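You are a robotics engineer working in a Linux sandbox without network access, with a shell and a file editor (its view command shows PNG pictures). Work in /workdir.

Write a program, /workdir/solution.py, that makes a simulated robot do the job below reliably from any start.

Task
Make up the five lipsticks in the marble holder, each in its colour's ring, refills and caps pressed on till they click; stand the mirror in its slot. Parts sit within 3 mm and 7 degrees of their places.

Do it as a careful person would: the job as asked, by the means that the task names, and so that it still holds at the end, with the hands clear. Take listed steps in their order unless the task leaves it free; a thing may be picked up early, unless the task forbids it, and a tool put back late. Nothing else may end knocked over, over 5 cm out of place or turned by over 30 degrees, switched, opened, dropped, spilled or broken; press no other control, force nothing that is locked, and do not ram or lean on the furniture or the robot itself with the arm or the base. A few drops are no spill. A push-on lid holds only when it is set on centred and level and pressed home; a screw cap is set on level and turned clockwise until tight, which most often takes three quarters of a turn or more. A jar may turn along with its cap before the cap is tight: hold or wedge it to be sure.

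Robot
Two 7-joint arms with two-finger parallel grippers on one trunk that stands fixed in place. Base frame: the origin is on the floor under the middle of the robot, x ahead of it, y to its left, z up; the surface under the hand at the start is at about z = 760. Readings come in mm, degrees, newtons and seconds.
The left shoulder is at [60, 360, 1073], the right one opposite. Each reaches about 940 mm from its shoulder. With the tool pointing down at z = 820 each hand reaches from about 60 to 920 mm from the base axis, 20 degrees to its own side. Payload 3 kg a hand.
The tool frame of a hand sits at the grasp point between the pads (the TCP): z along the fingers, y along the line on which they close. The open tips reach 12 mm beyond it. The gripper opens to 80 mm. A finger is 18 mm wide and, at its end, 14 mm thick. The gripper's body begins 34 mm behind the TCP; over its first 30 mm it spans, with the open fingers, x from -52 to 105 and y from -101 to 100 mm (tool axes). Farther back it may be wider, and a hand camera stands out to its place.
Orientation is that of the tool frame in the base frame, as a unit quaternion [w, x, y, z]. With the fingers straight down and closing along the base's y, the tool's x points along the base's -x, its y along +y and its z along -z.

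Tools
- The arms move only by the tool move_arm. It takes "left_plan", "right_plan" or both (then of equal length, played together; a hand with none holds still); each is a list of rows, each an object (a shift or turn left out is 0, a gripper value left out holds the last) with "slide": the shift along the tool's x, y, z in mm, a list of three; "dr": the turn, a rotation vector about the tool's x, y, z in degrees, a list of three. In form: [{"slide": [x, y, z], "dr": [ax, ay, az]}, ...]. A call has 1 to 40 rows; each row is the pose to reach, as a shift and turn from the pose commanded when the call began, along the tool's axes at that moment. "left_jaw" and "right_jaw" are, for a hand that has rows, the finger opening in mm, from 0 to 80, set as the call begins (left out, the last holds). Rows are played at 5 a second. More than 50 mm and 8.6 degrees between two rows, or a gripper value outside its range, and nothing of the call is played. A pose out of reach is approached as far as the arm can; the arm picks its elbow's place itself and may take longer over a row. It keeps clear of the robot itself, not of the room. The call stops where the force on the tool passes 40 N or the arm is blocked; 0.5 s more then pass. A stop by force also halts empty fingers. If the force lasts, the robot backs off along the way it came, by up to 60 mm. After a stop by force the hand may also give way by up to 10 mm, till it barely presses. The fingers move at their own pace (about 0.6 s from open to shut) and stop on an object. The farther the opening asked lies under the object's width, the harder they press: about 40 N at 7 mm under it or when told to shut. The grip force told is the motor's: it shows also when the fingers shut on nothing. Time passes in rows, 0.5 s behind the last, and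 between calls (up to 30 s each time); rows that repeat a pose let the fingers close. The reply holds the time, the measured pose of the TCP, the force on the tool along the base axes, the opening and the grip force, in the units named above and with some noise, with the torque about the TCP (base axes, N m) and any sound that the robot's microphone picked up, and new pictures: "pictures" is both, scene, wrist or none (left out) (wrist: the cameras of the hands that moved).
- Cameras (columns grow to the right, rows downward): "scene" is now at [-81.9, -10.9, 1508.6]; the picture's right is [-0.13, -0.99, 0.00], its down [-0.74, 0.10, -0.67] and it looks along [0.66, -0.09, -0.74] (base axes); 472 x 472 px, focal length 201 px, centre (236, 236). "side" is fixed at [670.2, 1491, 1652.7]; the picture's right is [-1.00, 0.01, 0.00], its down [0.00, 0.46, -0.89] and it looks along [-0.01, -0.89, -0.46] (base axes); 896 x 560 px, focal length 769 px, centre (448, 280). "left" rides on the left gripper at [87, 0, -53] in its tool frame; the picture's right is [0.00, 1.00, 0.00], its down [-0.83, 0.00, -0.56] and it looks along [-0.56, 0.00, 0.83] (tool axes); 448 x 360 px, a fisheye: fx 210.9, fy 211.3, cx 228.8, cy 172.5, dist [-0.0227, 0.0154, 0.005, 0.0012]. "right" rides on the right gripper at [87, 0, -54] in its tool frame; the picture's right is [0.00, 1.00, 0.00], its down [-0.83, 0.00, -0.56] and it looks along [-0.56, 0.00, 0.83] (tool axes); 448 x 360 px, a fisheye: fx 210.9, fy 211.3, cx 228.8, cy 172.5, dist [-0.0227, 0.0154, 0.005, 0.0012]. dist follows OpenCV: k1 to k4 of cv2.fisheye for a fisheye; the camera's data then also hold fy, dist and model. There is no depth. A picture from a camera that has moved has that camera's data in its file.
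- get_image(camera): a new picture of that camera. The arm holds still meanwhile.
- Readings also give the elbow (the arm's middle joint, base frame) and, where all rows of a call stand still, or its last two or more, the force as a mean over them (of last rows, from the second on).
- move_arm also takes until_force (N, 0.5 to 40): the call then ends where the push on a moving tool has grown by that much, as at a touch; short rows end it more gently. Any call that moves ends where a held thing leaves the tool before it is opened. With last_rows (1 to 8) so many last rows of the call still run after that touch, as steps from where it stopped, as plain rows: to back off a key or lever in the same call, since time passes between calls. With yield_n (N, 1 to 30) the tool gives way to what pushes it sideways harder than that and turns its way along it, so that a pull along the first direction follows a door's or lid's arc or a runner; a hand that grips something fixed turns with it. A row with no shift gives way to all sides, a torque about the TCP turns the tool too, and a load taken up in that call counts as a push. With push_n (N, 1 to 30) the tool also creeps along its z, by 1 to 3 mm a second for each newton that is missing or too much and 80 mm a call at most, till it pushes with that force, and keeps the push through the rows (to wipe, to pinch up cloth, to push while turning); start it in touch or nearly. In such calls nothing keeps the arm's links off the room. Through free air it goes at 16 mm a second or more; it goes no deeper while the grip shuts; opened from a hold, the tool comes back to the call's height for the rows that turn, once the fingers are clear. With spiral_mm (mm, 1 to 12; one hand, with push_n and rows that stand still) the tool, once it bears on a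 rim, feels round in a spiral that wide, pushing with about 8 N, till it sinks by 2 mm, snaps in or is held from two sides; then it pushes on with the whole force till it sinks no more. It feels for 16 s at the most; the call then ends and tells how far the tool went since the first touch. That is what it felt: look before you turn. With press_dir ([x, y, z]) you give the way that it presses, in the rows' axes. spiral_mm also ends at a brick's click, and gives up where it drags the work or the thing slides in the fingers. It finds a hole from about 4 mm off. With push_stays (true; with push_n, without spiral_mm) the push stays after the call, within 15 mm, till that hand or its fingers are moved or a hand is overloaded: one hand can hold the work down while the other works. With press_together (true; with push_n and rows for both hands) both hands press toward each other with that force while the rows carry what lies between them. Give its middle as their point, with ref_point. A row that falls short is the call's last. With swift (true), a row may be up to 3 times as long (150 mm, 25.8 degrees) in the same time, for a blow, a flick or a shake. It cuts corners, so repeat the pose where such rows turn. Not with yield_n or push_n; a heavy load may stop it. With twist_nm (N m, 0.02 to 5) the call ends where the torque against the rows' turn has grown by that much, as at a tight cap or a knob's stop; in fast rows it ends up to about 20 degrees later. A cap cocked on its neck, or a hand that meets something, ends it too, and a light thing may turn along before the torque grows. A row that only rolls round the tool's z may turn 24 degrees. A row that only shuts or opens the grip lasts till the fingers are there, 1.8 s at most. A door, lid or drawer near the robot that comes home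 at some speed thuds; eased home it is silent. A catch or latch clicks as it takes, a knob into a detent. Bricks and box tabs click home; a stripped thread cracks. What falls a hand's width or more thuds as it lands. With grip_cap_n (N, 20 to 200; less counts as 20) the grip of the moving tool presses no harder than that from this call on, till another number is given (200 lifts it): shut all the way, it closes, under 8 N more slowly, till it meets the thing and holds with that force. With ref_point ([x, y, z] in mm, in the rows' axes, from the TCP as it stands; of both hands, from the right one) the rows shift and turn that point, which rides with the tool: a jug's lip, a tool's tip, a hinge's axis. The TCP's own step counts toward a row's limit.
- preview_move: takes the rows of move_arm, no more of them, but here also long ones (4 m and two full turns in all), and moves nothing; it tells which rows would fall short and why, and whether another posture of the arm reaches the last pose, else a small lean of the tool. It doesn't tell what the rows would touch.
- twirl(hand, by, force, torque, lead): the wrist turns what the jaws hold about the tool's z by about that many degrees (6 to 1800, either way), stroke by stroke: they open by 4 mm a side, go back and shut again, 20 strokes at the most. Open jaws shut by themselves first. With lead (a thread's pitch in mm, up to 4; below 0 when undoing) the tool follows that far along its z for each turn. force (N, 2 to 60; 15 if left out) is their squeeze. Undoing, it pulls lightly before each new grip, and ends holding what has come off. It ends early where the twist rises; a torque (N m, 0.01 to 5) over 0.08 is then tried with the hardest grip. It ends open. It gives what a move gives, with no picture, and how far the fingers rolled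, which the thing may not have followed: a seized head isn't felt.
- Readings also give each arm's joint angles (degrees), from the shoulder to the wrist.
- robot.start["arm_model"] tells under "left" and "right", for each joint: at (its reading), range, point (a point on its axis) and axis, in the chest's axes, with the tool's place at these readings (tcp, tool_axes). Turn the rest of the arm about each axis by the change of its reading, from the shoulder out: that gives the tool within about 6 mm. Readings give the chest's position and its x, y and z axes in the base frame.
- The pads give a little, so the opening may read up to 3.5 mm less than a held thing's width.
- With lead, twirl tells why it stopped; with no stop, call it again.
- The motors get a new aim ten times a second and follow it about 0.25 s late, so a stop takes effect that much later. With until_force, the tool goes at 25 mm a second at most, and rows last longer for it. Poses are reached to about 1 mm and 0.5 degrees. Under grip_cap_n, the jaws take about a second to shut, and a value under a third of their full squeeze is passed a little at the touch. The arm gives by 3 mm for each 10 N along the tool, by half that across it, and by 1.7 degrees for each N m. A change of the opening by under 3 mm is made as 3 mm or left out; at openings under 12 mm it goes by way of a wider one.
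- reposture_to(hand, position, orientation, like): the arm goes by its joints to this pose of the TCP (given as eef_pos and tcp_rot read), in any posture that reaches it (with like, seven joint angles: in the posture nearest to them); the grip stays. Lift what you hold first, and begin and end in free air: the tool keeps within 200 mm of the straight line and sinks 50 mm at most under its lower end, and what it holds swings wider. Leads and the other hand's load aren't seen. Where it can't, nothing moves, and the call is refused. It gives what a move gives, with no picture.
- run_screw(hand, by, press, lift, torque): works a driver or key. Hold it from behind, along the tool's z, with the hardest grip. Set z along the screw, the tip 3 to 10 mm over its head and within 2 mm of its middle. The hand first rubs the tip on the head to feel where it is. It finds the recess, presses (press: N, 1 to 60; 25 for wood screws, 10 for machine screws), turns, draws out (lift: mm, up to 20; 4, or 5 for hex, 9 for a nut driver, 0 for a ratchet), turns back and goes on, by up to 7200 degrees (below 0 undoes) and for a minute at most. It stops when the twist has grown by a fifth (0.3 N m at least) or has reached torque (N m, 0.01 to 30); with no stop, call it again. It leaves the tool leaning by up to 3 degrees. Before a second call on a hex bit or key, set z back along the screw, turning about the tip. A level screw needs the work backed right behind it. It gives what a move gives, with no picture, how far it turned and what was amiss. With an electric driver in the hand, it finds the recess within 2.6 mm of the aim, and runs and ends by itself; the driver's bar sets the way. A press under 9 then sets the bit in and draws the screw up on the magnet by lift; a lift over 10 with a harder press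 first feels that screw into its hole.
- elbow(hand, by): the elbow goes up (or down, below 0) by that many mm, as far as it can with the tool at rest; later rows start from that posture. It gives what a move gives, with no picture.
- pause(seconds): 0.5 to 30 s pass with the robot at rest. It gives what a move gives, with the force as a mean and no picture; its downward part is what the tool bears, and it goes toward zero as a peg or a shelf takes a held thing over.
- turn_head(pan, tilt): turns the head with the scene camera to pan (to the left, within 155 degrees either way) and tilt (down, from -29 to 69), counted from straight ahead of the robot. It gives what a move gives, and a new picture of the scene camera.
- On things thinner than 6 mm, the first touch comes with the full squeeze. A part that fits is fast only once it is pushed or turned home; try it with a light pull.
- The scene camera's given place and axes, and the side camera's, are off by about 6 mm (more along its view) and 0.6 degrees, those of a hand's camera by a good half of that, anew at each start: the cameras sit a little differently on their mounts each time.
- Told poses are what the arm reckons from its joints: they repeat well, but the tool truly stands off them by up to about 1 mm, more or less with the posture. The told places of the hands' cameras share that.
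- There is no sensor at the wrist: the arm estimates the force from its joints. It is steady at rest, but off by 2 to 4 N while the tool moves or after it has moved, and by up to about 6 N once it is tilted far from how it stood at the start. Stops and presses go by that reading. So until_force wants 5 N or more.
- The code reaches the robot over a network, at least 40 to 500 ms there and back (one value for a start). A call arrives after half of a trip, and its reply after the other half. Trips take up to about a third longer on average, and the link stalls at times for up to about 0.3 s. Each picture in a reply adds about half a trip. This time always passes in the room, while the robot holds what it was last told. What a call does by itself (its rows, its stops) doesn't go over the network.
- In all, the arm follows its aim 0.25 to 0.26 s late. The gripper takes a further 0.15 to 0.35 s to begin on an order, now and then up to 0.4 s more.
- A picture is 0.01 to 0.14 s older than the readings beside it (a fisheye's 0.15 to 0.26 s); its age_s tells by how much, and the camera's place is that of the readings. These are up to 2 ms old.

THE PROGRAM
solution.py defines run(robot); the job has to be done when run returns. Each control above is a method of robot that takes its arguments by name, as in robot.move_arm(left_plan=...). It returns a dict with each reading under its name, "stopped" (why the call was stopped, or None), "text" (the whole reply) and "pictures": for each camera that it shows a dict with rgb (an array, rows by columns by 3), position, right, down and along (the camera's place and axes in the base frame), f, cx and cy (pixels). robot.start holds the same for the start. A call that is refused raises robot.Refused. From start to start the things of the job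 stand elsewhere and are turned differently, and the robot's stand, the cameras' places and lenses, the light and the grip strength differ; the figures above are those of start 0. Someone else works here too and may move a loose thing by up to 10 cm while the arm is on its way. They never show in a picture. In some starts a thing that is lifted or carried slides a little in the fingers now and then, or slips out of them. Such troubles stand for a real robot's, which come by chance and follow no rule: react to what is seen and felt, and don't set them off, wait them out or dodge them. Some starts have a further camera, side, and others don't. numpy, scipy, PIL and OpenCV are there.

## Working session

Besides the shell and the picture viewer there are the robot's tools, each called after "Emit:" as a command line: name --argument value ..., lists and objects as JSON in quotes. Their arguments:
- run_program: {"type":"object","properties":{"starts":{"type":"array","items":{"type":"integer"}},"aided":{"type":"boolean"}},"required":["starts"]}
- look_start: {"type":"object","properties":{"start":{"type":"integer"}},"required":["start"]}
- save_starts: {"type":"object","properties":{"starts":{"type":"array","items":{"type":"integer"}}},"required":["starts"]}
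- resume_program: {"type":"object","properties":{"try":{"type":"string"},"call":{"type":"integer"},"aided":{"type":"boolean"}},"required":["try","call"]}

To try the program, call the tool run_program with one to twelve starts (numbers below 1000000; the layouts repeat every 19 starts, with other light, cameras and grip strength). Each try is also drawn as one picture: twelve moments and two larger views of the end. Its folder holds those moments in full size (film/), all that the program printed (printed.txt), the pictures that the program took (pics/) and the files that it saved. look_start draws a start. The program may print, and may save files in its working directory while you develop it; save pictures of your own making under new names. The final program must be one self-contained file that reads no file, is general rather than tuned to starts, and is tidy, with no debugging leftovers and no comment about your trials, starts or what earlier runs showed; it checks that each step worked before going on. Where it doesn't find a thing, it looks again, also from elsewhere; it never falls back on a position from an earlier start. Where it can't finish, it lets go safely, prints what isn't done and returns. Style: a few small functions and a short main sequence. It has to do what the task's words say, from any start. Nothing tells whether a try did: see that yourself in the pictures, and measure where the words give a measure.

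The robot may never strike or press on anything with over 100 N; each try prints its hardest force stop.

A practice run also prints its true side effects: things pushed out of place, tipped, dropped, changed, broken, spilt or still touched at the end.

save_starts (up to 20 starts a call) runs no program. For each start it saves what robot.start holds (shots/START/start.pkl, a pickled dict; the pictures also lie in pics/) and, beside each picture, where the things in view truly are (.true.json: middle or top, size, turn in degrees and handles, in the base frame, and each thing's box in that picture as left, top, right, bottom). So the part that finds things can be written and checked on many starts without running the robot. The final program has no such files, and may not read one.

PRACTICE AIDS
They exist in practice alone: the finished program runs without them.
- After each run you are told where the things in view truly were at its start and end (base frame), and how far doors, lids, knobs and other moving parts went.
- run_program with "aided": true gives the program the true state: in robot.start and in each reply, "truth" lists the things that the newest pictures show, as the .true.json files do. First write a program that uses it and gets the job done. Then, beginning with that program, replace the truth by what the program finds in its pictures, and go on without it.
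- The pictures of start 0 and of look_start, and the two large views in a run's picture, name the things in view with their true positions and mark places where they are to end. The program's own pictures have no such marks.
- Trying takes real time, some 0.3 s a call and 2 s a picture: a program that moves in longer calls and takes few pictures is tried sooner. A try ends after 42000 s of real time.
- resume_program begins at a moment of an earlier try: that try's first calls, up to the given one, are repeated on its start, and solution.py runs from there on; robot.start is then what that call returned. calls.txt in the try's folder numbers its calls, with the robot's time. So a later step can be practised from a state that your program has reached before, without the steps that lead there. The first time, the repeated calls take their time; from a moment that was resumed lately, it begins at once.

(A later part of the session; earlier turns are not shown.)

```bash
cd /workdir && cat src/d_things.py src/e_scene.py
```

```text
# ---------------------------------------------------------------- trays and mirror

TRAY_HALF, TRAY_CORNER = np.array([90.0, 124.0]), 15.0
MIRROR_HALF, MIRROR_HEIGHT, MIRROR_GRIP, STAND_TOP = 40.0, 85.0, 72.0, 774.0


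def depth_in(pose, points, half=TRAY_HALF, corner=TRAY_CORNER):
    """How far these points lie inside a rounded oblong, by default a tray's outline (below nil: outside)."""
    offset = points - at_height(pose, 0)
    x, y = (abs(offset @ heading(pose[2] + 90 * i)) - half[i] + corner for i in (0, 1))
    return corner - beyond(x, y)


def fit_tray(views, tray, spread):
    """Fit a tray's outline, grey within and wood without. Gives its pose and a score up to 1."""
    rim = [(sx * TRAY_HALF[0], y, sx, 0) for sx in (-1, 1) for y in np.arange(-105, 106, 7)] + \
          [(x, sy * TRAY_HALF[1], 0, sy) for sy in (-1, 1) for x in np.arange(-70, 71, 7)]
    rim = np.array(rim, float)
    spots, outward = np.c_[rim[:, :2], np.zeros(len(rim))], np.c_[rim[:, 2:], np.zeros(len(rim))]

    def score(poses, gap):
        total = weights = 0
        for view in views:
            sight = view.origin - place(tray, spots)
            wall_shows = np.sum(sight * place([0, 0, tray[2]], outward), 1) > 0
            edge = spots + np.where(wall_shows, TABLE, TRAY_RIM)[:, None] * UP
            weight = view.sample(view.valid, place(tray, edge)) * (200 / np.linalg.norm(sight, axis=1)) ** 4
            inner, outer = (view.sample(view.looks("grey"), place(poses, edge + k * gap * outward)) for k in (-1, 1))
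            total, weights = total + (inner - outer) @ weight, weights + weight.sum()
        return total / (weights + 1e-6)
    for gap in (max(spread, 2), 1.2):
        tray, _ = refine(lambda poses: score(poses, gap), tray, [gap, gap, gap / 2], 7, 30)
    return tray, score(tray[None], 3)[0]


def mosaic(views, name, cells):
    """The mean of a map over the views that show each cell, the better views counting more."""
    total = weights = 0
    for view in views:
        weight = view.sample(view.free, cells) * view.merit(cells)
        total, weights = total + weight * view.sample(view.looks(name), cells), weights + weight
    return (total / (weights + 0.02)).astype(np.float32)


def best_matches(image, cells, kernel, angles, count):
    """The poses at which a turned kernel matches an image best, no two of them close together."""
    matches = np.array([cv2.filter2D(image, -1, kernel(a), borderType=cv2.BORDER_CONSTANT) for a in angles])
    best = matches.max(0)
    peaks = np.argwhere(best == ndimage.maximum_filter(best, 9))
    peaks = peaks[np.argsort(-best[tuple(peaks.T)])[:count]]
    return [np.array([*cells[i, j, :2], angles[matches[:, i, j].argmax()]]) for i, j in peaks]


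def search_tray(views, cells):
    def kernel(angle):
        depth = depth_in([0, 0, angle], grid(*[np.arange(-160, 161, CELL)] * 2, [0])[:, :, 0])
        inner, outer = (depth > 0) & (depth < 12), (depth < 0) & (depth > -12)
        return inner / inner.sum() - outer / outer.sum()
    guesses = best_matches(mosaic(views, "grey", at_level(cells, TRAY_FLOOR)), cells, kernel, range(-90, 90, 4), 3)
    return max((fit_tray(views, pose, 4) for pose in guesses), key=lambda fit: fit[1])


def search_stands(views, tray):
    """The small empty rings that are fixed on a tray, in its own frame."""
    local = grid(np.arange(-76, 77, 1.0), np.arange(-110, 111, 1.0), [STAND_TOP])[:, :, 0]
    radius = np.linalg.norm(grid(*[np.arange(-9, 10)] * 2), axis=-1)
    ring, hole = abs(radius - 7.2) < 1, radius < 4
    cells = place(tray, local)
    match = cv2.filter2D(mosaic(views, "light", cells), -1, ring / ring.sum() - hole / hole.sum())
    match *= ndimage.uniform_filter(mosaic(views, "grey", cells), 15)
    return local[(match == ndimage.maximum_filter(match, 21)) & (match > 0.35)]


def mirror_edges(foot):
    """Points along the mirror's top and sides, and for each the way out of the mirror."""
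    top = [(x, 0, foot + MIRROR_HEIGHT, 0, 0, 1) for x in np.arange(-38, 39, 4)]
    sides = [(k * MIRROR_HALF, 0, foot + z, k, 0, 0) for k in (-1, 1) for z in np.arange(24, 84, 5)]
    return np.hsplit(np.array(top + sides, float), 2)


def mirror_score(views, poses, foot, gap):
    """How well the gold frame shows for these poses, up to 1."""
    edges, outward = mirror_edges(foot)
    ends = np.array([[k * 37, 0, foot + MIRROR_HEIGHT] for k in (-1, 1) for _ in range(5)], float)
    edges, outward = np.vstack([edges, ends]), np.vstack([outward, np.tile(UP, (10, 1))])
    spots, total, weights = place(poses, edges - outward * 0.7), 0, 0
    tangent = place(poses * [0, 0, 1], np.cross(outward, [0, 1, 0]))
    tangent[:, -10:] = place(poses * [0, 0, 1], np.tile([0, 1, 0], (10, 1)))
    for view in views:
        sight = spots - view.origin
        across = unit(np.cross(sight, tangent))
        weight = view.sample(view.valid, spots) * (200 / np.linalg.norm(sight.mean((0, 1)))) ** 2
        on, left, right = (view.sample(view.looks("gold"), spots + k * across) for k in (0, -gap, gap))
        near = sum(view.sample(view.looks("gold"), spots + k * across) for k in (-1.5, 1.5))
        total, weights = total + (weight * (on + near - 1.5 * (left + right)) / 3).sum(-1), weights + weight.sum(-1)
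    return total / (weights + 5)


def fit_mirror(views, mirror, foot=TRAY_FLOOR):
    return refine(lambda poses: mirror_score(views, poses, foot, 5), mirror, [1.5, 1.5, 1.5], 9, 30)


def search_mirror(views, cells):
    """The standing mirror, found by its top edge."""
    def kernel(angle):
        window = grid(*[np.arange(-48, 49, CELL)] * 2, [0])[:, :, 0]
        along, across = abs(window @ heading(angle)), abs(window @ heading(angle + 90))
        edge, beside = (along < MIRROR_HALF) & (across < 2.5), (along < MIRROR_HALF + 7) & (across < 9)
        return edge / edge.sum() - beside / beside.sum()
    gold = mosaic(views, "gold", at_level(cells, TRAY_FLOOR + MIRROR_HEIGHT))
    return max((fit_mirror(views, pose) for pose in best_matches(gold, cells, kernel, range(0, 180, 5), 4)),
               key=lambda fit: fit[1])


def hide(view, corners):
    """Leave out the pixels within the outline of these points."""
    if (corners - view.origin).dot(view.axes[2]).min() > 0:
        hull = cv2.convexHull(np.round(np.stack(view.project(corners), -1)).astype(np.int32))
        cv2.fillConvexPoly(view.free, hull, 0)


def mirror_outline(mirror, foot):
    edges, outward = mirror_edges(foot)
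    rim = np.vstack([edges + 1.5 * outward, [[-41.5, 0, foot], [41.5, 0, foot]]])
    return place(mirror, np.vstack([rim + [0, 3.5, 0], rim - [0, 3.5, 0]]))


# ---------------------------------------------------------------- lipstick parts

@dataclass(eq=False)
class Part:
    kind: str
    colour: str
    centre: np.ndarray
    axis: np.ndarray
    gain: float = 0.0
    quality: float = 0.0
    chroma: np.ndarray = None

    def __str__(self):
        return f"{self.colour} {self.kind}"

    @property
    def length(self):
        return PROFILES[self.kind][-1][1]

    @property
    def radius(self):
        return max(piece[2] for piece in PROFILES[self.kind])

    def point(self, s):
        """The point of the axis that lies s above the lower end."""
        return self.centre + np.multiply.outer(np.asarray(s, float) - self.length / 2, self.axis)

    def carried(self, old, new):
        """The part as it rides along from one pose (position, axes) to another."""
        rotation = new[1] @ old[1].T
        return replace(self, centre=new[0] + rotation @ (self.centre - old[0]), axis=rotation @ self.axis)

    def gap(self, points):
        """The distance of these points from the part."""
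        offset = points - self.point(0)
        along = offset @ self.axis
        side = np.sqrt(np.maximum((offset * offset).sum(-1) - along * along, 0))
        return np.min([beyond(side - radius, abs(along - (low + high) / 2) - (high - low) / 2)
                       for low, high, radius, _ in PROFILES[self.kind]], 0)


def half_height(kind, rise):
    """How far a part reaches below its centre when its axis has this upward share."""
    length, level = PROFILES[kind][-1][1], np.sqrt(np.maximum(1 - rise ** 2, 0))
    return np.max([(length / 2 - s) * rise + radius * level
                   for low, high, radius, _ in PROFILES[kind] for s in (low, high)], 0)


def floor_at(trays, points):
    return TABLE + (TRAY_FLOOR - TABLE) * np.any([depth_in(tray, points) > 0 for tray in trays], 0)


class Patch:
    """The pixels around a point in the best views, on which guesses at a part are rated."""

    def __init__(self, views, colour, centre, step, reach=36, most=4, least=0.4):
        columns = []
        views = [v for v in views if v.sample(v.free, centre + 14 * CIRCLE).mean() >= least]
        for view in sorted(views, key=lambda v: -v.merit(centre))[:most]:
            size = np.linalg.norm(view.origin - centre) / view.picture["f"]
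            stride, (x, y), half = max(1, round(step / size)), view.project(centre), 1.25 * reach / size
            box = np.s_[max(int(y - half), 0):int(y + half):stride, max(int(x - half), 0):int(x + half):stride]
            rays = view.eye.rays[box] @ view.axes
            keep = (np.linalg.norm(np.cross(rays, centre - view.origin), axis=-1) < reach) & (view.free[box] > 0)
            maps = [image[box][keep] for image in (view.chroma, view.looks(colour), view.looks("gold"), view.blend(colour))]
            same = [*(view.origin - centre), stride ** 2 * size / min(len(views), most)]
            columns.append(np.column_stack([rays[keep], np.tile(same, (keep.sum(), 1)), *maps]))
        data = np.vstack(columns or [np.zeros((0, 12))]).astype(np.float32)
        self.centre, self.blur = centre, np.float32(step)
        self.rays, self.origins, self.weight, self.chroma = data[:, :3], data[:, 3:6], data[:, 6], data[:, 7:9]
        self.paint, self.gold, blend = data[:, 9:].T
        self.worth = [self.weight * (2 * np.maximum(share, 0.6 * blend) - 0.9) for share in (self.paint, self.gold)]

    def cover(self, kind, centres, axes, grown=0):
        """For each guess and pixel, how much of the pixel shows the part's paint and how much its gold."""
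        rays, origins, length = self.rays, self.origins, PROFILES[kind][-1][1]
        axes = axes.astype(np.float32)
        base = (centres - self.centre - axes * length / 2).astype(np.float32)
        cos = axes @ rays.T
        sin = np.sqrt(1.000001 - np.minimum(cos * cos, 1))
        side = abs(np.cross(base, axes) @ rays.T - axes @ np.cross(rays, origins).T) / sin
        along = ((base @ rays.T - (origins * rays).sum(1)) * cos
                 - (base * axes).sum(1)[:, None] + axes @ origins.T) / sin
        inside = {False: -99, True: -99}
        for low, high, radius, is_gold in PROFILES[kind]:
            bulge = np.sqrt(np.maximum((radius + grown) ** 2 - side * side, 0)) * abs(cos)
            ends = bulge + ((high - low) / 2 + grown) * sin - abs(along - (high + low) / 2 * sin)
            inside[is_gold] = np.maximum(inside[is_gold], np.minimum(radius + grown - side, ends))
        paint, gold = (np.clip(0.5 + inside[k] / self.blur, 0, 1) for k in (False, True))
        both, gold_in_front = np.maximum(paint + gold - 1, 0), (cos > 0) == PROFILES[kind][0][3]
        return paint - both * gold_in_front, gold - both * ~gold_in_front

    def gain(self, kind, centres, axes):
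        """The area that looks as each guess would have it, less the area that doesn't."""
        paint, gold = self.cover(kind, centres, axes)
        return paint @ self.worth[0] + gold @ self.worth[1]

    def shares(self, part):
        """How much of the part's paint and of its gold shows in place, and how much paint shows around it."""
        pose = part.kind, part.centre[None], part.axis[None]
        paint, gold = (share[0] * self.weight for share in self.cover(*pose))
        around = (sum(self.cover(*pose, 6)) - sum(self.cover(*pose, 3)))[0] * self.weight
        return [share @ seen / (share.sum() + 10) for share, seen in ((paint, self.paint), (gold, self.gold), (around, self.paint))]

    def rated(self, part):
        """The part with its gain, and with a quality up to 1."""
        paint, gold, around = self.shares(part)
        quality = np.sqrt(paint * max(gold, 0.3 * (part.kind == "cap"))) - around
        return replace(part, gain=float(self.gain(part.kind, part.centre[None], part.axis[None])[0]), quality=float(quality))

    def fit_resting(self, part, trays, spread, rounds=7):
        """Refine a guess that stands upright or lies flat."""
        def poses(rows):
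            axes = heading(rows[:, 2]) if abs(part.axis[2]) < 0.7 else np.sign(part.axis[2]) * UP + 0 * rows
            return rows * [1, 1, 0] + (floor + half_height(part.kind, axes[:, 2]))[:, None] * UP, axes
        floor = floor_at(trays, part.centre)
        row, _ = refine(lambda rows: self.gain(part.kind, *poses(rows)), [*part.centre[:2], bearing(part.axis)],
                        [spread, spread, 3 * spread], rounds, 24)
        centres, axes = poses(row[None])
        return self.rated(replace(part, centre=centres[0], axis=axes[0]))

    def fit_free(self, part, shifts, tilts, spread=2):
        """Refine a guess by shifting it along some directions and tilting it toward others."""
        def poses(rows):
            return part.centre + rows[:, :len(shifts)] @ shifts, unit(20 * part.axis + rows[:, len(shifts):] @ tilts)
        start = np.zeros(len(shifts) + len(tilts))
        row, _ = refine(lambda rows: self.gain(part.kind, *poses(rows)), start, start + spread, 10, 36)
        centres, axes = poses(row[None])
        return self.rated(replace(part, centre=centres[0], axis=axes[0]))

    def fit(self, part, trays):
        """Refine a guess: upright or flat, unless it clearly leans on something; a cap either way round."""
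        guesses = [part] + [replace(part, centre=part.centre + 4 * part.axis, axis=-part.axis)] * (part.kind == "cap")
        resting = max((self.fit_resting(guess, trays, 1.3) for guess in guesses), key=lambda fit: fit.gain)
        free = self.fit_free(resting, np.eye(3), np.eye(3))
        low = free.centre[2] - half_height(free.kind, free.axis[2])
        leans = 0.2 < abs(free.axis[2]) < 0.97 and abs(low - 763) < 7 and free.gain > 1.2 * resting.gain
        part = free if leans else resting
        return replace(part, chroma=self.paint_chroma(part))

    def guess(self, kind, colour, seed, trays):
        """The best rough pose, lying or standing, that puts the part's paint near the seed."""
        length = PROFILES[kind][-1][1]
        painted = np.array([piece[:2] for piece in PROFILES[kind] if not piece[3]])
        shifts = length / 2 - np.linspace(painted.min() + 7, painted.max() - 7, 3)
        level = np.repeat(heading(np.arange(0, 360, 20.0)), 3, 0)
        axes = np.vstack([level, np.repeat([UP, -UP if kind == "cap" else UP], 25, 0)])
        offsets = np.vstack([level * np.tile(shifts, 18)[:, None],
                             np.tile(grid(*[np.arange(-8, 9, 4)] * 2, [0]).reshape(-1, 3), (2, 1))])
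        centres = at_height(seed, floor_at(trays, seed)) + offsets + half_height(kind, axes[:, 2])[:, None] * UP
        gains = self.gain(kind, centres, axes)
        return Part(kind, colour, centres[gains.argmax()], axes[gains.argmax()], gains.max())

    def paint_chroma(self, part):
        """The chroma of the reddest fifth of the part's paint, which mirrors its surroundings least."""
        paint = self.cover(part.kind, part.centre[None], part.axis[None], -1)[0][0] * self.paint > 0.5
        chroma = self.chroma[paint] if paint.any() else np.zeros((1, 2))
        return np.median(chroma[chroma[:, 0] >= np.percentile(chroma[:, 0], 80)], 0)


def outline(part, margin=0.5):
    """Points on the rims of a part's cylinders, a set for each cylinder."""
    a = unit(np.cross(part.axis, [0.6, 0.48, 0.64]))
    circle = CIRCLE[::3, :1] * a + CIRCLE[::3, 1:2] * np.cross(part.axis, a)
    return [np.vstack([part.point(s) + (radius + margin) * circle for s in (low - margin, high + margin)])
            for low, high, radius, _ in PROFILES[part.kind]]


def hide_part(views, part, margin=0.5):
    for view, points in itertools.product(views, outline(part, margin)):
        hide(view, points)


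def paint_seeds(views, colour, cells, wanted):
    """Where in the wanted cells the views agree on a blob of this paint."""
    for z in (773, 800):
        paint = ndimage.gaussian_filter(mosaic(views, colour, at_level(cells, z)), 5.5 / CELL)
        peaks = (paint == ndimage.maximum_filter(paint, 11)) & (paint > (0.15 if z == 773 else 0.27)) & wanted
        yield from at_level(cells, z)[peaks]


def detect(views, colour, seed, trays):
    """The part that best explains a blob of paint, or None."""
    patch = Patch(views, colour, seed, 2.6, 46)
    guesses = [patch.guess(kind, colour, seed, trays) for kind in PROFILES]
    least = max(0.4 * max(g.gain for g in guesses), 25)
    part = max((patch.fit_resting(g, trays, 2.5, 6) for g in guesses if g.gain > least),
               key=lambda p: p.gain, default=None)
    return part if part and part.quality > 0.15 else None


def find_parts(views, cells, wanted, trays):
    """All parts in the wanted cells that the views still show, clearest first."""
    found = []
    for _ in range(3):
        guesses = [detect(views, colour, seed, trays) for colour in COLOURS
                   for seed in paint_seeds(views, colour, cells, wanted)]
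        before = len(found)
        for guess in sorted(filter(None, guesses), key=lambda g: -g.gain * g.quality):
            if Patch(views, guess.colour, guess.centre, 2.6).rated(guess).gain > 0.6 * guess.gain:
                part = Patch(views, guess.colour, guess.centre, 1.5, most=5).fit(guess, trays)
                if part.quality > 0.25:
                    found.append(part)
                    hide_part(views, part)
        if len(found) == before:
            break
    return found


# ---------------------------------------------------------------- the scene

HOLDER_HALF = np.array([117.5, 42.5])
VOXEL = 4.0
PLOT = grid(np.arange(160, 1000, VOXEL), np.arange(-800, 720, VOXEL), [0])[:, :, 0]
LEVELS = np.arange(TABLE + 3, 1100, 2 * VOXEL)
FAR, LOW_THINGS = 15.0, 19.0


def floor_masks(view, trays):
    """Three maps: the valid pixels, those that show the table, a tray or a known thing, and those that may show a shadow too."""
    def blur(image, width):
        return cv2.GaussianBlur(image.astype(np.float32), (0, 0), width)
    rays = view.eye.rays @ view.axes
    spots = view.origin + rays * (TABLE - view.origin[2]) / np.minimum(rays[..., 2:], -0.05)
    known = np.any([view.free == 0] + [depth_in(tray, spots) > -5 for tray in trays], 0)
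    off = np.linalg.norm(blur(view.chroma, 1) - WOOD, axis=-1)
    wood = (off < 0.08) & (view.valid > 0)
    light = view.light - np.median(view.light[wood])
    wood &= light > -0.4
    # Wood gets redder in the shade; what is both redder and lighter than the wood around it is something else.
    rosy = blur(view.chroma[..., 0] + 0.12 * light, 1.2)
    for _ in range(2):
        wood &= rosy < blur(rosy * wood, 25) / (blur(wood, 25) + 1e-6) + 0.045
    shade = (off < 0.14) & (light > -0.95) & (light < -0.1)
    return np.dstack([view.valid, view.valid * (known | wood), view.valid * (known | wood | shade)])


def flatness(views, cells):
    """How well the views agree on a pattern at the table's height, up to 1."""
    blur, spots, total, energy, weights = ndimage.gaussian_filter, at_level(cells, TABLE + 3), 0, 0, 0
    for view in views:
        weight, light = ndimage.minimum_filter(view.sample(view.free, spots), 3), view.sample(blur(view.light, 0.8), spots)
        detail = light - blur(light * weight, 2.5) / (blur(weight, 2.5) + 1e-6)
        total, energy, weights = total + weight * detail, energy + weight * detail ** 2, weights + weight
    shared = blur((total ** 2 - energy) / np.maximum(weights - 1, 1), 2.2)
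    return (weights > 2.5) * shared / (blur(energy, 2.2) + 0.003 * weights + 1e-6)


def clutter_heights(views, cells, trays):
    """How high unknown things may reach over each cell: up to where the views see the floor past them."""
    masks = [floor_masks(view, trays) for view in views]
    seen, free, shaded = np.moveaxis([sum(view.sample(mask, at_level(cells, z)) for view, mask in zip(views, masks))
                                      for z in LEVELS[LEVELS < 1040]], -1, 0)
    solid, height = free < 0.4 + 0.12 * seen, LEVELS[:len(seen), None, None] - TABLE
    rooted = ndimage.binary_opening(solid & (np.cumsum(~solid, 0) <= 2) & (seen > 0.5), np.ones((2, 2, 2)))
    rooted = np.max(rooted * height, 0) * rooted[0]
    # Tall things may overhang within their footprint, and of mirror-like things only the top shows.
    nearby = ndimage.grey_dilation(ndimage.grey_opening(rooted, 3), (5, 21))
    tops = ndimage.binary_opening(solid & (seen > 3.5) & (height < 100), np.ones((1, 3, 3)))
    tops = np.max(tops * height, 0) * (ndimage.maximum_filter(rooted, 21) < 200)
    heights = np.where(nearby > 130, np.maximum(np.minimum(nearby, 4 * rooted), tops),
                       np.maximum(rooted, tops) * (flatness(views, cells) < 0.42))
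    low = (shaded[:2].sum(0) < 0.45 * seen[:2].sum(0)) & (seen[0] > 1.5)
    return np.maximum(ndimage.grey_opening(heights, 5), LOW_THINGS * low)


def gaps_around(tops):
    """At each level and cell, the distance from things with these tops (below nil: within them)."""
    def across(mask):
        return VOXEL * cv2.distanceTransform(mask.astype(np.uint8), cv2.DIST_L2, cv2.DIST_MASK_PRECISE).clip(0, 99)
    outside = np.array([across(tops < z) for z in LEVELS])
    drops = (LEVELS - LEVELS[0]).astype(np.float32)[:, None, None]
    return np.array([np.hypot(outside[:i + 1], drops[i::-1]).min(0)
                     - np.minimum(across(tops >= z), 2 * VOXEL * (1 + np.maximum(tops - z, 0) // (2 * VOXEL)))
                     for i, z in enumerate(LEVELS)], np.float32)


class Scene:
    """What is known of the things on the table."""

    def __init__(self):
        self.holder = self.middle = self.mirror = None
        self.trays, self.stands = {}, {}
        self.parts, self.tried, self.surveys, self.refusals = [], [], 0, 0
        # Parts in the holder and those that clicked there, each as kind and colour.
        self.placed, self.clicked, self.mirror_placed = [], [], False
        self.heights, self.clutter = np.zeros(PLOT.shape[:2]), np.full((len(LEVELS), *PLOT.shape[:2]), FAR, np.float32)

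    def side_of(self, point):
        return "left" if point[1] > self.middle[1] else "right"

    def due(self, kind):
        """The colours whose lipsticks need a part of this kind next."""
        return [colour for colour in COLOURS if sum(name[1] == colour for name in self.placed) == list(PROFILES).index(kind)]

    def unclicked(self, kind):
        """The colours whose lipsticks end in a part of this kind that isn't pressed home."""
        return [colour for name, colour in self.placed if name == kind != "case" and (kind, colour) not in self.clicked]

    def tries_at(self, part):
        """The tool's axes in the earlier tries at a part where it is now."""
        return [axes for spot, axes in self.tried if np.linalg.norm(spot - part.centre) < 8]

    def seat(self, kind, colour):
        """The part as it is to sit in the holder."""
        ring = place(self.holder, RINGS)[list(COLOURS).index(colour)]
        return Part(kind, colour, at_height(ring, SEATS[kind] + PROFILES[kind][-1][1] / 2), UP)

    def slot(self):
        """The mirror's pose in the holder."""
        return np.array([*place(self.holder, [[0, SLOT_ROW, 0]])[0, :2], self.holder[2]])

    def hide_fixtures(self, views):
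        """Leave the holder, what sits in it and the mirror out of these views."""
        for view in views:
            view.free = view.valid.copy()
            hide(view, place(self.holder, grid([-112, 112], [-32, 12], [HOLDER_TOP]).reshape(-1, 3)))
            if self.mirror is not None:
                hide(view, mirror_outline(self.mirror, TRAY_FLOOR))
        for kind, colour in self.placed:
            hide_part(views, self.seat(kind, colour), 2)

    def map_clutter(self, views, sign):
        """Renew the map of all other things on one side of the table."""
        for view in views:
            hide(view, place(self.holder, grid(*[[-h - 2, h + 2] for h in HOLDER_HALF], [TABLE, HOLDER_TOP]).reshape(-1, 3)))
        for part in self.parts:
            hide_part(views, part, 3)
        side = sign * (PLOT[0, :, 1] - self.middle[1]) > 0
        self.heights[:, side] = clutter_heights(views, PLOT[:, side], self.trays.values())
        self.heights *= np.all([depth_in(tray, PLOT) < -6 for tray in self.trays.values()], 0)
        self.heights *= PLOT[..., 0] > min(tray[0] for tray in self.trays.values()) - TRAY_HALF[0] - 45
        self.heights *= depth_in(self.holder, PLOT, HOLDER_HALF) < -12
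        self.clutter = gaps_around(TABLE + np.where(self.heights > 150, 285, self.heights))

    def clutter_gap(self, points):
        index = (points - PLOT[0, 0] - LEVELS[0] * UP) / [VOXEL, VOXEL, 2 * VOXEL]
        return ndimage.map_coordinates(self.clutter, np.moveaxis(index[..., [2, 0, 1]], -1, 0), order=1, mode="nearest")

    def blocks(self):
        """The upright fixtures: pose, half sizes, corner radius and top of each."""
        yield self.holder, HOLDER_HALF, 0, HOLDER_TOP
        for side, tray in self.trays.items():
            yield from ((at_height(spot, 0), (9, 9), 9, STAND_TOP) for spot in place(tray, self.stands[side]))
        if self.mirror is not None:
            yield self.mirror, (MIRROR_HALF, 2.5), 0, TRAY_FLOOR + MIRROR_HEIGHT
            yield self.mirror, (45, 9), 0, TRAY_FLOOR + 16

    def without(self, part):
        scene = copy.copy(self)
        scene.parts = [other for other in self.parts if other is not part]
        return scene

    def gap(self, points):
        """The distance of these points from the nearest known thing above the floor, up to FAR."""
        flat = points.reshape(-1, 3)
        gaps = np.full(len(flat), FAR)

        def add(centre, reach, top, gap):
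            near = np.flatnonzero(flat[:, 2] < top + FAR)
            near = near[np.hypot(*(flat[near, :2] - centre[:2]).T) < reach + FAR]
            gaps[near] = np.minimum(gaps[near], gap(flat[near]))
        for tray in self.trays.values():
            add(tray, 154, TRAY_RIM, lambda p: beyond(np.maximum(-depth_in(tray, p, corner=0), depth_in(tray, p) - 4), p[:, 2] - TRAY_RIM))
        for pose, half, corner, top in self.blocks():
            add(pose, np.hypot(*half), top, lambda p: beyond(-depth_in(pose, p, half, corner), p[:, 2] - top))
        for part in self.parts + [self.seat(*name) for name in self.placed]:
            add(part.centre, 30, part.centre[2] + half_height(part.kind, part.axis[2]), part.gap)
        return gaps.reshape(points.shape[:-1])

    def identify(self, kind):
        """The loose parts of one kind, by the colour that each must have."""
        colours = [colour for colour in COLOURS if (kind, colour) not in self.placed]
        parts = [part for part in self.parts if part.kind == kind]

        def misfit(part, colour):
            hue = (bearing(part.chroma) - bearing(COLOURS[colour])) / 9
            purity = np.log(max(part.chroma[0], 0.01) / (COLOURS[colour][0] + 0.04)) / 0.16
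            doubt = max(1 - part.quality / (0.4 if abs(part.axis[2]) > 0.9 else 0.6), 0)
            return hue ** 2 + purity ** 2 + 25 * doubt
        cost = [[misfit(part, colour) for part in parts] + [18] * 5 for colour in colours]
        found = {colours[i]: parts[j] for i, j in zip(*linear_sum_assignment(cost)) if j < len(parts)}
        for colour, part in found.items():
            part.colour = colour
        return found
```

```bash
cd /workdir && cat src/f_arm.py src/g_plan.py
```

```text
# ---------------------------------------------------------------- the arms

TOOL = (np.zeros(3), np.eye(3))
NEAREST, REACH = 255.0, 760.0  # how near to the shoulder and how far from it the wrist moves with ease


def attitude(yaw, lean=(0, 0)):
    """The tool's axes: fingers down but leaning toward the base's x and y; at yaw 0 the camera is on the robot's side."""
    return turn([lean[1], -lean[0], 0]) @ turn([0, 0, yaw]) @ np.diag([-1.0, 1, -1])


def lean_of(direction):
    return unit(direction[:2]) * np.degrees(np.arctan2(np.hypot(*direction[:2]), -direction[2]))


def yaw_and_lean(axes):
    lean = lean_of(axes[:, 2])
    return -bearing(attitude(0, lean).T @ axes[:, 0]), lean


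def angle_between(axes, other):
    return np.degrees(Rotation.from_matrix(axes.T @ other).magnitude())


class Arm:
    """One arm, moved along straight lines, with its wrist camera and what it holds (in the tool frame)."""

    def __init__(self, robot, side):
        self.robot, self.side, self.sign = robot, side, 1 if side == "left" else -1
        self.shoulder = np.array([60, 360 * self.sign, 1073.0])
        self.eye, self.held, self.has_mirror, self.clicked = Eye(), None, False, False
        self.offset = np.zeros(3)  # by how much parts went in beside the aim, in the tool frame
        self.read(robot.start)

    def call(self, control, **arguments):
        try:
            return getattr(self.robot, control)(**arguments)
        except self.robot.Refused as refusal:
            raise Trouble(f"{control} was refused: {refusal}") from refusal

    def read(self, reply):
        w, x, y, z = reply[f"{self.side}_tcp_rot"]
        self.reply, self.angles = reply, reply[f"{self.side}_joint angles"]
        self.opening, self.grip = reply[f"{self.side}_opening"], reply[f"{self.side}_finger_force"]
        self.position = np.array(reply[f"{self.side}_eef_pos"], float)
        self.axes = Rotation.from_quat([x, y, z, w]).as_matrix()
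        self.force = np.array(reply.get(f"{self.side}_mean force", reply[f"{self.side}_contact_force"]), float)
        self.clicked |= "snap" in str(reply.get("heard"))

    @property
    def pose(self):
        return self.position, self.axes

    @property
    def load(self):
        """The held part in the base frame."""
        return self.held.carried(TOOL, self.pose)

    def centred(self, part):
        """A part in the tool frame, once the fingers have shut on it."""
        held = part.carried(self.pose, TOOL)
        axis = held.axis * ([0, 1, 0] if self.opening > 2 * part.radius + 14 else [1, 0, 1])
        return replace(held, centre=held.centre * [1, 0, 1], axis=unit(axis))

    def wrist_turn(self, position, yaw):
        """The yaw in the middle of the wrist's range at a position, and how far this yaw is from it."""
        middle = bearing(position - self.shoulder) - 45 * self.sign
        return middle, (yaw - middle + 180) % 360 - 180

    def overreach(self, positions, axes):
        """How far the wrist would be beyond easy reach in these poses."""
        return np.linalg.norm(positions - 210 * axes[..., 2] - self.shoulder, axis=-1) - REACH

    def cramp(self, positions, axes):
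        """How far the wrist would be too near to the shoulder in these poses, or on its way up from them."""
        x, y, z = (positions - 210 * axes[..., 2] - self.shoulder).T
        return NEAREST - np.hypot(np.hypot(x, y) - 88, np.maximum(z, 0))

    def outward(self, position):
        return unit(at_level(position - self.shoulder, 0))

    def within_reach(self, position, axes):
        return position + (max(self.cramp(position, axes), 0) - max(self.overreach(position, axes), 0)) * self.outward(position)

    def lift_elbow(self):
        if abs(self.angles[2]) > 25 and self.angles[1] > 15:
            self.read(self.call("elbow", hand=self.side, by=200))

    @property
    def twisted(self):
        return abs(self.angles[2]) > 40

    def reposture(self, position, axes):
        """Go by the joints to a pose high in free air, with the arm in its usual posture."""
        x, y, z, w = Rotation.from_matrix(axes).as_quat()
        swing, yaw = bearing(position - self.shoulder), sum(self.wrist_turn(position, yaw_and_lean(axes)[0]))
        with contextlib.suppress(Trouble):
            self.read(self.call("reposture_to", hand=self.side, position=list(position), orientation=[w, x, y, z],
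                                like=[-self.sign * swing, -25, 0, 140, 0, 65, self.sign * (yaw - swing)]))

    def path(self, start, end, step):
        """Poses from one pose to another that keep off the shoulder and turn the wrist the way that its range allows."""
        (yaw0, lean0), (yaw1, lean1) = yaw_and_lean(start[1]), yaw_and_lean(end[1])
        yaw0, yaw1 = sum(self.wrist_turn(start[0], yaw0)), sum(self.wrist_turn(end[0], yaw1))
        if abs((yaw1 - yaw0 + 180) % 360 - 180) < 8:
            yaw1 = yaw0 + (yaw1 - yaw0 + 180) % 360 - 180
        turned = np.hypot(yaw1 - yaw0, np.linalg.norm(lean1 - lean0))
        count = int(np.ceil(max(np.linalg.norm(end[0] - start[0]) / step, turned / 8, 1)))
        poses = [(start[0] + t * (end[0] - start[0]), attitude(yaw0 + t * (yaw1 - yaw0), lean0 + t * (lean1 - lean0)))
                 for t in np.arange(1, count + 1) / count]
        allowed = max(self.cramp(*start), self.cramp(*end), 0)
        return [(position + max(self.cramp(position, axes) - allowed, 0) * self.outward(position), axes) for position, axes in poses]

    def plan(self, poses):
        return {f"{self.side}_plan": [{"slide": list(self.axes.T @ (position - self.position)),
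                                       "dr": list(Rotation.from_matrix(self.axes.T @ axes).as_rotvec(degrees=True))}
                                      for position, axes in poses]}

    def move(self, position=None, axes=None, step=35, hold=0, jaw=None, **options):
        """Go straight to a pose. True if nothing stopped the hand."""
        end = (self.position if position is None else np.array(position, float), self.axes if axes is None else axes)
        poses = self.path(self.pose, end, step) + [end] * hold
        if jaw is not None:
            options[f"{self.side}_jaw"] = float(np.clip(jaw, 0, 80))
        for first in range(0, len(poses), 40):
            self.read(self.call("move_arm", **self.plan(poses[first:first + 40]), **options))
            if self.reply["stopped"]:
                return False
        return True

    def go(self, position=None, axes=None, **options):
        """Move through free air, and make sure that the hand got there."""
        position, axes = self.position if position is None else position, self.axes if axes is None else axes
        for _ in range(2):
            if not self.move(position, axes, **options):
                raise Trouble(f"the {self.side} hand was stopped: {self.reply['stopped']}")
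            if np.linalg.norm(self.position - position) < 6 and angle_between(self.axes, axes) < 3:
                return
        raise Trouble(f"the {self.side} hand fell short")

    def shift(self, vector, step=35, **options):
        return self.move(self.position + vector, step=step, **options)

    def set_jaw(self, opening):
        if not self.move(hold=4, jaw=opening):
            self.move(hold=4, jaw=opening)

    def grips(self, least, most):
        return self.grip > 8 and least < self.opening < most

    def reaches(self, *poses):
        """Whether the arm can go through these poses from where it is."""
        stops = [self.pose, *poses]
        path = [pose for a, b in zip(stops, stops[1:]) for pose in self.path(a, b, 45)[::-3][::-1]]
        return "every row is in reach" in self.call("preview_move", **self.plan(path))["text"]

    def view(self):
        view = View(self.reply["pictures"][self.side], self.eye, self.opening)
        if self.held:
            hide_part([view], self.load, 3)
        return view

    def look(self, position=None, axes=None, jaw=None):
        self.go(position, axes, hold=2, jaw=jaw, pictures="wrist")
        return self.view()


# ---------------------------------------------------------------- planning

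def mirrored(points):
    return np.vstack([points, np.multiply(points, [1, -1, 1])])


# The hand's outline in the tool frame; a finger's y counts from its pad.
FINGER = np.vstack([grid([-9, -4.5, 0, 4.5, 9], [0, 3.5, 7, 10.5, 14], [12]).reshape(-1, 3),
                    grid([-9, 9], [0, 7], [5, -2, -9, -17, -25]).reshape(-1, 3),
                    [(x, y, z) for x in (-9, 0, 9) for y, z in ((14, 6), (14, -1), (14, -8), (21, -16), (28, -25))]])
BODY = np.vstack([[(k * x, y, z) for x, z in ((0, -35), (7.5, -35), (15, -35), (19, -45), (23, -55), (30, -75))
                   for k in (-1, 1) if x or k > 0 for y in np.linspace(-101, 101, 27)],
                  grid([-52, -44, -36, -28], [-16, -8, 0, 8, 16], [-44]).reshape(-1, 3),
                  [(x, y, z) for x, z in ((40, -76), (50, -74), (57, -71), (63, -68), (69, -64), (75, -60), (84, -54), (93, -48),
                                          (99, -57), (105, -66), (96, -86), (-52, -64), (-52, -84)) for y in (-14, -7, 0, 7, 14)],
                  grid([-25, 25], [-101, 101], [-100]).reshape(-1, 3),
                  np.vstack([52 * CIRCLE[::3] - z * UP for z in range(107, 300, 30)])])
WRIST = np.vstack([68 * CIRCLE[::3] + z * UP for z in (-45, 0, 45)])
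PAD = grid([-9, 9], [0], [-8, 12]).reshape(-1, 3)
TIP = grid([-9, 9], [0, 14], [12]).reshape(-1, 3)
# The stretch of each part that takes a grip, and the height that parts the giving fingers from the taking ones.
GRIPS = {"case": (0, 30, 20), "refill": (9, 28, 18), "cap": (0, 54, 28)}
SKEWS = {"case": 35, "refill": 22, "cap": 50}  # how far from square the fingers may shut on a part just to move it
GOOD, FAIR, POOR, WORST = -3.0, -4.5, -8.0, -14.0


@dataclass
class Plan:
    """What an arm is to do with a part: take it to go 'in', be 'passed' on or be 'moved', or have it 'pushed'."""
    arm: Arm
    part: Part
    use: str
    score: float
    position: np.ndarray = None
    axes: np.ndarray = None
    opening: float = 0.0
    row: np.ndarray = None
    stroke: np.ndarray = None


def in_base(positions, axes, local):
    return positions[..., None, :] + local @ np.swapaxes(axes, -1, -2)


def fingers(openings):
    return mirrored(FINGER) + np.multiply.outer(openings, mirrored(0 * FINGER + [0, 0.5, 0]))


def body_room(scene, arm, positions, axes):
    """For each pose, the room left around the gripper's body, its camera and the wrist."""
    points = in_base(positions, axes, BODY)
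    joint = positions - 210 * axes[..., 2]
    wrist = (joint + 88 * unit(at_level(arm.shoulder - joint, 0)))[..., None, :] + WRIST
    known = np.minimum(scene.gap(points), points[..., 2] - TRAY_FLOOR)
    unknown = scene.clutter_gap(np.concatenate([points, wrist], -2)).min(-1) - 2
    return np.minimum(known.min(-1) - 0.3 * np.maximum(2 - known, 0).sum(-1), unknown) - 3


def finger_room(scene, positions, axes, openings):
    points = in_base(positions, axes, fingers(openings))
    floor = points[..., 2] - floor_at(scene.trays.values(), positions)[..., None]
    return np.minimum.reduce([scene.gap(points), scene.clutter_gap(points) + 3, floor + 0.7]).min(-1)


def risk(room):
    return 4 * np.exp(-np.maximum(room, 0)) + 8 * np.maximum(-room, 0)


def grasp_poses(part, rows):
    """Tool poses for rows of: spin about the part's axis, pitch from along it, height on it, offset across it, skew."""
    first = unit(np.cross(part.axis, [0, 1, 0] if abs(part.axis[2]) > 0.9 else UP))
    spun = np.column_stack([first, np.cross(part.axis, first), part.axis]) @ turn(rows[:, :1] * UP)
    axes = spun @ turn(rows[:, 1:2] * [0, 1, 0]) @ attitude(0) @ turn(rows[:, 4:5] * UP)
    return part.point(rows[:, 2]) + rows[:, 3:4] * spun[..., 0], axes


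def width_between(part, positions, axes):
    """The opening at which the pads first touch the part."""
    skin = np.vstack([np.linspace(*np.split(rims, 2), 9).reshape(-1, 3) for rims in outline(part, 0)])
    local = (skin - positions[:, None]) @ axes
    return 2 * np.maximum((abs(local[..., 1]) * ramp(abs(local[..., 0]), 16, 11)).max(-1), part.radius)


def reaching_pitch(scene, arm, part):
    """The slant in the fingers that a part needs for this arm to reach its place with the hand leaning."""
    return np.clip(0.35 * arm.overreach(scene.seat(part.kind, part.colour).centre + 60 * UP, attitude(0)), 0, 20)


def posture_score(scene, arm, part, positions, axes):
    """How well these poses at a part suit the arm; those that failed there before count less."""
    lean = np.degrees(np.arccos(np.clip(-axes[:, 2, 2], -1, 1)))
    twist = abs(arm.wrist_turn(part.centre, bearing(-axes[..., 0].T))[1])
    excess = [lean - 32, twist + 0.8 * lean - 150, arm.overreach(positions, axes) / 10, arm.cramp(positions, axes) / 10]
    repeats = sum(np.einsum("nij,ij->n", axes, other) > 2.94 for other in scene.tries_at(part))
    return -(lean / 25) ** 2 - (twist / 170) ** 4 - 2.5 * repeats - 2 * np.maximum(excess, 0).sum(0)


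def grip_score(scene, arm, part, use, rows):
    """How good these grips are in free air."""
    positions, axes = grasp_poses(part, rows)
    low, high, split = GRIPS[part.kind]
    line = (part.point(np.arange(low + 0.5, high)) - positions[:, None]) @ axes
    bite = ramp(np.minimum(9 - abs(line[..., 0]), 10 - abs(line[..., 2] - 2)), -2, 4).sum(-1)
    pad = (in_base(positions, axes, PAD) - part.point(0)) @ part.axis
    skew = np.degrees(np.arcsin(np.minimum(abs(axes[..., 1] @ part.axis), 1)))
    if part.kind != "refill":
        skew = np.minimum(skew, 30 + 2 * (90 - skew))  # from end to end
    lowest = in_base(positions, axes, mirrored(TIP + [0, part.radius, 0]))[..., 2].min(-1)
    excess = [10 * (1.5 - bite), skew - SKEWS[part.kind], floor_at(scene.trays.values(), part.centre) - lowest,
              abs(line[..., 1].mean(-1)) - (0 if part.kind == "refill" else 6) - 3]
    if use == "in":
        excess += [abs(rows[:, 1]) - 24, 5 * (abs(rows[:, 3]) - 0.5), 5 * (split - pad.min(-1)), 5 * (5 - bite),
                   reaching_pitch(scene, arm, part) - abs(rows[:, 1])]
    if use == "passed":
        excess += [rows[:, 1] + 88, -160 - rows[:, 1], 5 * (pad.max(-1) - split + 1), 5 * (3.5 - bite)]
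    return posture_score(scene, arm, part, positions, axes) + 1.5 * np.log(np.clip(bite, 0.1, 12) / 12) \
        - (skew / SKEWS[part.kind]) ** 2 - 2 * np.maximum(excess, 0).sum(0)


def room_score(scene, arm, part, positions, axes, play):
    """How clear of other things the hand stays as it comes to these grips, with some play a side, and shuts."""
    others, width = scene.without(part), width_between(part, positions, axes)
    opening = np.minimum(width + 2 * np.clip(play, 1, 6), 80)
    near = np.minimum.reduce([finger_room(others, positions, axes, width)] +
                             [finger_room(others, positions - back * axes[..., 2], axes, opening) for back in (0, 8, 18)])
    wide = np.minimum(*(body_room(scene, arm, positions - back * axes[..., 2], axes) for back in (0, 20)))
    return -risk(near / 1.3) - risk(wide / 4) - risk((opening - width) / 2.6) - 0.01 * abs(width + 2 * play - opening)


def plan_grasp(scene, arm, part, use, like=None):
    """The best grasp of a part for a use, or the best one near an earlier grasp."""
    def score(rows):
        rows = rows * free
        return grip_score(scene, arm, part, use, rows) + room_score(scene, arm, part, *grasp_poses(part, rows), rows[:, 5])
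    pitch, offset = {"in": ((-24, 24), 0.5), "passed": ((-160, -88), 14), "moved": ((-180, 180), 14)}[use]
    free = np.array([1, 1, 1, 1, use == "moved", 1])
    rows = free * np.random.default_rng(0).uniform([0, pitch[0], -5, -offset, -95, 1.5],
                                                   [360, pitch[1], part.length + 5, offset, 95, 5], (120000, 6))
    axes = grasp_poses(part, rows)[1]
    alike = np.einsum("nij,ij->n", axes, like.axes) > 2.8 if like else True
    rows = rows[np.argsort(~((axes[:, 2, 2] < -0.82) & alike), kind="stable")[:600 if like else 10000]]
    rows = rows[np.argsort(grip_score(scene, arm, part, use, rows) < -7, kind="stable")[:700 if use == "moved" else 300]]
    starts = [*rows[np.argsort(-score(rows))[:4]], *([like.row] if like else [])]
    row, best = max((refine(score, start, [5, 4, 2, min(offset, 1.5), 5, 0.7], 10, 20) for start in starts), key=lambda fit: fit[1])
    positions, axes = grasp_poses(part, free * row[None])
    opening = width_between(part, positions, axes)[0] + 2 * np.clip(row[5], 1, 6)
    return Plan(arm, part, use, best, positions[0], axes[0], opening, free * row)


def ease(scene, arm, part):
    """What a lying part's place costs a plain grasp across its middle; nil for a good place."""
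    spot = part.point(np.mean(GRIPS[part.kind][:2]))
    leans = [along * part.axis + across * np.cross(UP, part.axis) for along in (-25, 0, 25) for across in (-12, 0, 12)]
    leans += [lean + 0.3 * max(arm.cramp(spot, attitude(0, lean)) + 8, 0) * -arm.outward(spot) for lean in leans[1::3]]
    axes = np.array([attitude(bearing(part.axis) + flip, lean) for flip in (0, 180) for lean in leans])
    positions = spot - 9 * axes[..., 2]
    lowest = in_base(positions, axes, mirrored(TIP + [0, part.radius + 4, 0]))[..., 2].min(-1)
    lifts = np.maximum(floor_at(scene.trays.values(), spot) + 2 - lowest, 0)
    positions += np.outer(lifts, UP)
    scores = posture_score(scene, arm, part, positions, axes) + room_score(scene, arm, part, positions, axes, 4)
    return min((scores - 0.4 * lifts).max() + 1.5, 0)


def push_poses(part, way, rows):
    """Tool poses and openings for a push with the leading edge of one fingertip.

    The rows hold two leans, the yaw, the edge's place above the axis, behind and beside the part,
    and the opening, whose sign tells the finger.
    """
    sliding = abs(way @ part.axis) > 0.5
    middle, extent = (part.centre, part.length / 2) if sliding else (part.point(np.mean(GRIPS[part.kind][:2])), part.radius)
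    axes = turn(rows[:, :3] * [1, 1, 0]) @ turn(rows[:, 2:3] * UP) @ attitude(0)
    openings = np.clip(abs(rows[:, 6]), 0, 80)
    corners = (TIP + np.multiply.outer(openings, [[0, 0.5, 0]])) * np.where(rows[:, 6:, None] < 0, [1, -1, 1], 1)
    corners = corners @ np.swapaxes(axes, 1, 2)
    lead = corners @ way - (corners @ way).max(1, keepdims=True)
    weights = np.exp(lead / 2)[..., None]
    edges = (corners * weights).sum(1) / weights.sum(1)
    edges += np.outer((corners @ way).max(1) - edges @ way, way)
    spots = middle + rows[:, 3:4] * UP - (extent + rows[:, 4:5]) * way + rows[:, 5:6] * np.cross(UP, way)
    return spots - edges, axes, openings


def push_score(scene, arm, part, way, length, rows):
    positions, axes, openings = push_poses(part, way, rows)
    others, sliding = scene.without(part), abs(way @ part.axis) > 0.5
    stops = [positions + t * way for t in np.linspace(0, length + 3, 2 + int(length / 14))]
    near = np.minimum.reduce([finger_room(others, stop, axes, openings) for stop in stops]
                             + [part.gap(in_base(positions + z * UP, axes, fingers(openings))).min(-1) for z in (0, 5, 10)])
    wide = np.minimum.reduce([body_room(scene, arm, stop, axes) for stop in stops[::-2] + stops[:1]])
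    skew = np.sin(2 * np.radians(rows[:, 2] - bearing(way))) ** 2
    excess = [rows[:, 3] - (0.25 if sliding else 0.6) * part.radius, abs(rows[:, 5]) - 0.2 * part.radius, 1 - rows[:, 4]]
    return posture_score(scene, arm, part, positions, axes) - risk(near / 1.3) - risk(wide / 4) \
        - 1.5 * np.maximum(excess, 0).sum(0) - 0.05 * rows[:, 4] - (1.2 if sliding else 0.5) * skew


def plan_stroke(scene, arm, part, way, length):
    """The best way to push a lying part so far."""
    def score(rows):
        return push_score(scene, arm, part, way, length, rows)
    rows = np.random.default_rng(0).uniform([-30, -30, 0, 0, 3, 0, -95], [30, 30, 360, 4, 6, 0, 95], (2000, 7))
    rows[:, :2] *= np.linspace(0, 1, len(rows))[:, None] ** 0.3
    positions, axes, _ = push_poses(part, way, rows)
    rough = posture_score(scene, arm, part, positions, axes)
    for position, keep in ((positions, 500), (positions + length * way, 200)):
        best = np.argsort(-rough)[:3 * keep]
        rough[best] -= risk(body_room(scene, arm, position[best], axes[best]) / 6) - 99
    rows = rows[np.argsort(-rough)[:200]]
    row, best = max((refine(score, start, [5, 5, 8, 1.2, 1, 1, 10], 10, 20) for start in rows[np.argsort(-score(rows))[:4]]),
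                    key=lambda fit: fit[1])
    positions, axes, openings = push_poses(part, way, row[None])
    return Plan(arm, part, "pushed", best, positions[0], axes[0], openings[0], row, (length + row[4]) * way)


def free_pushes(scene, part, ways):
    """Each push along these ways that runs the part into nothing and not toward the table's edge."""
    def room(points):
        return np.minimum(others.gap(points), scene.clutter_gap(points) + 6).min()
    others, points = scene.without(part), np.vstack(outline(part, 0))
    front = min(np.mean([tray[0] for tray in scene.trays.values()]) - TRAY_HALF[0] - 28, part.centre[0] - 10)
    for way in ways:
        for length in (8, 13, 20, 30, 42, 56, 72, 90):
            swept = points + np.multiply.outer(np.arange(3, length + 4, 3), way)[:, None]
            if room(swept) < min(room(points), 0.5) - 1.5 or part.centre[0] + length * (way[0] - 0.15) < front:
                break
            yield way, length, replace(part, centre=part.centre + length * way)


def plan_push(scene, arm, part, ways):
    """The best push that brings a lying part to where it can be grasped."""
    best = Plan(arm, part, "pushed", -np.inf)
    options = [(ease(scene.without(part), arm, moved) - length / 80, way, length)
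               for way, length, moved in free_pushes(scene, part, ways)]
    for way in ways:
        after, _, length = max((o for o in options if o[1] is way), key=lambda o: o[0], default=(-np.inf, way, 0))
        if after > max(best.score, POOR):
            plan = plan_stroke(scene, arm, part, way, length)
            best = max(best, replace(plan, score=plan.score + after), key=lambda plan: plan.score)
    return best


def plan_pushes(scene, arm, part):
    """The best push along or across a lying part's axis, or the first of two if one won't do."""
    ways = list(heading(bearing(part.axis) + np.array([90, 270, 0, 180, 20, -20, 160, 200])))
    best, spent = plan_push(scene, arm, part, ways), None
    for way, length, moved in free_pushes(scene, part, ways):
        if best.score < FAIR and way is not spent:
            first = plan_stroke(scene, arm, part, way, length)
            if first.score < max(best.score, 2 * POOR):
                spent = way
            else:
                second = plan_push(scene.without(part), arm, moved, [w for w in ways[:4] if abs(w @ way) < 0.5])
                best = max(best, replace(first, score=first.score + min(second.score + 1, 0) - length / 80), key=lambda plan: plan.score)
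    return best


def plan_clearing(scene, arms, part, neighbour):
    """Move a neighbour out of a part's way."""
    plan = plan_grasp(scene, arms[scene.side_of(neighbour.centre)], neighbour, "moved")
    after = plan_grasp(scene.without(neighbour), arms[scene.side_of(part.centre)], part, "moved").score
    return replace(plan, score=plan.score + np.clip(after + 2.5, -4, 0))


def plan_seating(scene, arm, held):
    """The hand's pose that has a part, held like this, in its place in the holder."""
    yaws = np.arange(-180, 180, 5.0)
    axes = np.array([attitude(yaw) for yaw in yaws]) @ turn([0, np.degrees(np.arctan2(held.axis[0], -held.axis[2])), 0])
    positions = scene.seat(held.kind, held.colour).centre - axes @ held.centre
    askew = abs((yaws - scene.holder[2] + 90) % 180 - 90)
    twist = abs(arm.wrist_turn(positions[0], yaws)[1])
    cost = askew / 20 + np.maximum(askew - 45, 0) + twist / 100 + np.maximum(twist - 130, 0) \
        + np.maximum(arm.overreach(positions + 60 * UP, axes), 0) / 5
    return positions[cost.argmin()], axes[cost.argmin()]


def plan_rest(scene, arm):
    """The hand's pose that sets the held part down on a tray, clear of all and good to take from there."""
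    held, tray, rng = arm.held, scene.trays[arm.side], np.random.default_rng(0)
    pitch = np.degrees(np.arctan2(held.axis[0], -held.axis[2]))
    lean = turn([0, (pitch + 45) % 90 - 45, 0])
    options = []
    for x, y, yaw in rng.uniform([-60, -90, -180], [60, 90, 180], (250, 3)):
        axes = attitude(yaw) @ lean
        axis = axes @ held.axis
        part = replace(held, centre=place(tray, [[x, y, TRAY_FLOOR + half_height(held.kind, axis[2])]])[0], axis=axis)
        position = part.centre - axes @ held.centre
        room = min(scene.gap(np.vstack(outline(part, 10))).min(), body_room(scene, arm, position, axes),
                   finger_room(scene, position + 3 * UP, axes, arm.opening + 12))
        twist = max(abs(arm.wrist_turn(position, a)[1]) for a in (yaw, yaw if abs(axis[2]) > 0.7 else bearing(axis)))
        apart = min([np.linalg.norm(other.centre - part.centre) for other in scene.parts] + [80])
        options.append((min(room, 4) - max(twist - 120, arm.overreach(position, axes), arm.cramp(position, axes) + 15, 0) + apart / 30 - np.hypot(x, y) / 100,
                        part, position, axes))
    options = sorted(options, key=lambda o: -o[0])[:8]
    use = "in" if options[0][1].axis[2] > 0.9 else "passed"
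    return max(options, key=lambda o: o[0] + plan_grasp(scene, arm, o[1], use).score)[2:]


def mirror_grasp(arm, mirror, z):
    yaw = min(mirror[2] + np.array([0, 180]), key=lambda yaw: abs(arm.wrist_turn(at_height(mirror, z), yaw)[1]))
    return at_height(mirror, z), attitude(yaw)


def options(scene, arms, parts):
    """Plans for these parts, in rounds from the most to the least direct."""
    jobs = [(arms[scene.side_of(part.centre)], part) for part in parts]
    yield (plan_grasp(scene, arm, part, "in" if part.axis[2] > 0.9 else "passed") for arm, part in jobs)
    yield (plan_grasp(scene, arm, part, "moved") for arm, part in jobs)
    yield (plan_clearing(scene, arms, part, other) for part in parts for other in scene.parts
           if other is not part and np.linalg.norm(other.centre - part.centre) < 70)
    yield (plan_pushes(scene, arm, part) for arm, part in jobs if abs(part.axis[2]) < 0.7)


def choose(scene, arms, kind):
    """The plan for the next part of a kind: the first that is good, else the best of the first round with a fair one."""
    parts = [part for colour, part in scene.identify(kind).items() if colour in scene.due(kind)]
    if not parts:
        raise Trouble(f"no {kind} shows")
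    best = None
    for plans in options(scene, arms, sorted(parts, key=lambda part: len(scene.tries_at(part)))):
        for plan in plans:
            dbg('  option', str(plan.part), plan.use, plan.score)
            if plan.score > GOOD:
                return plan
            best = plan if best is None or plan.score > best.score else best
        if best.score > FAIR:
            break
    return best
```

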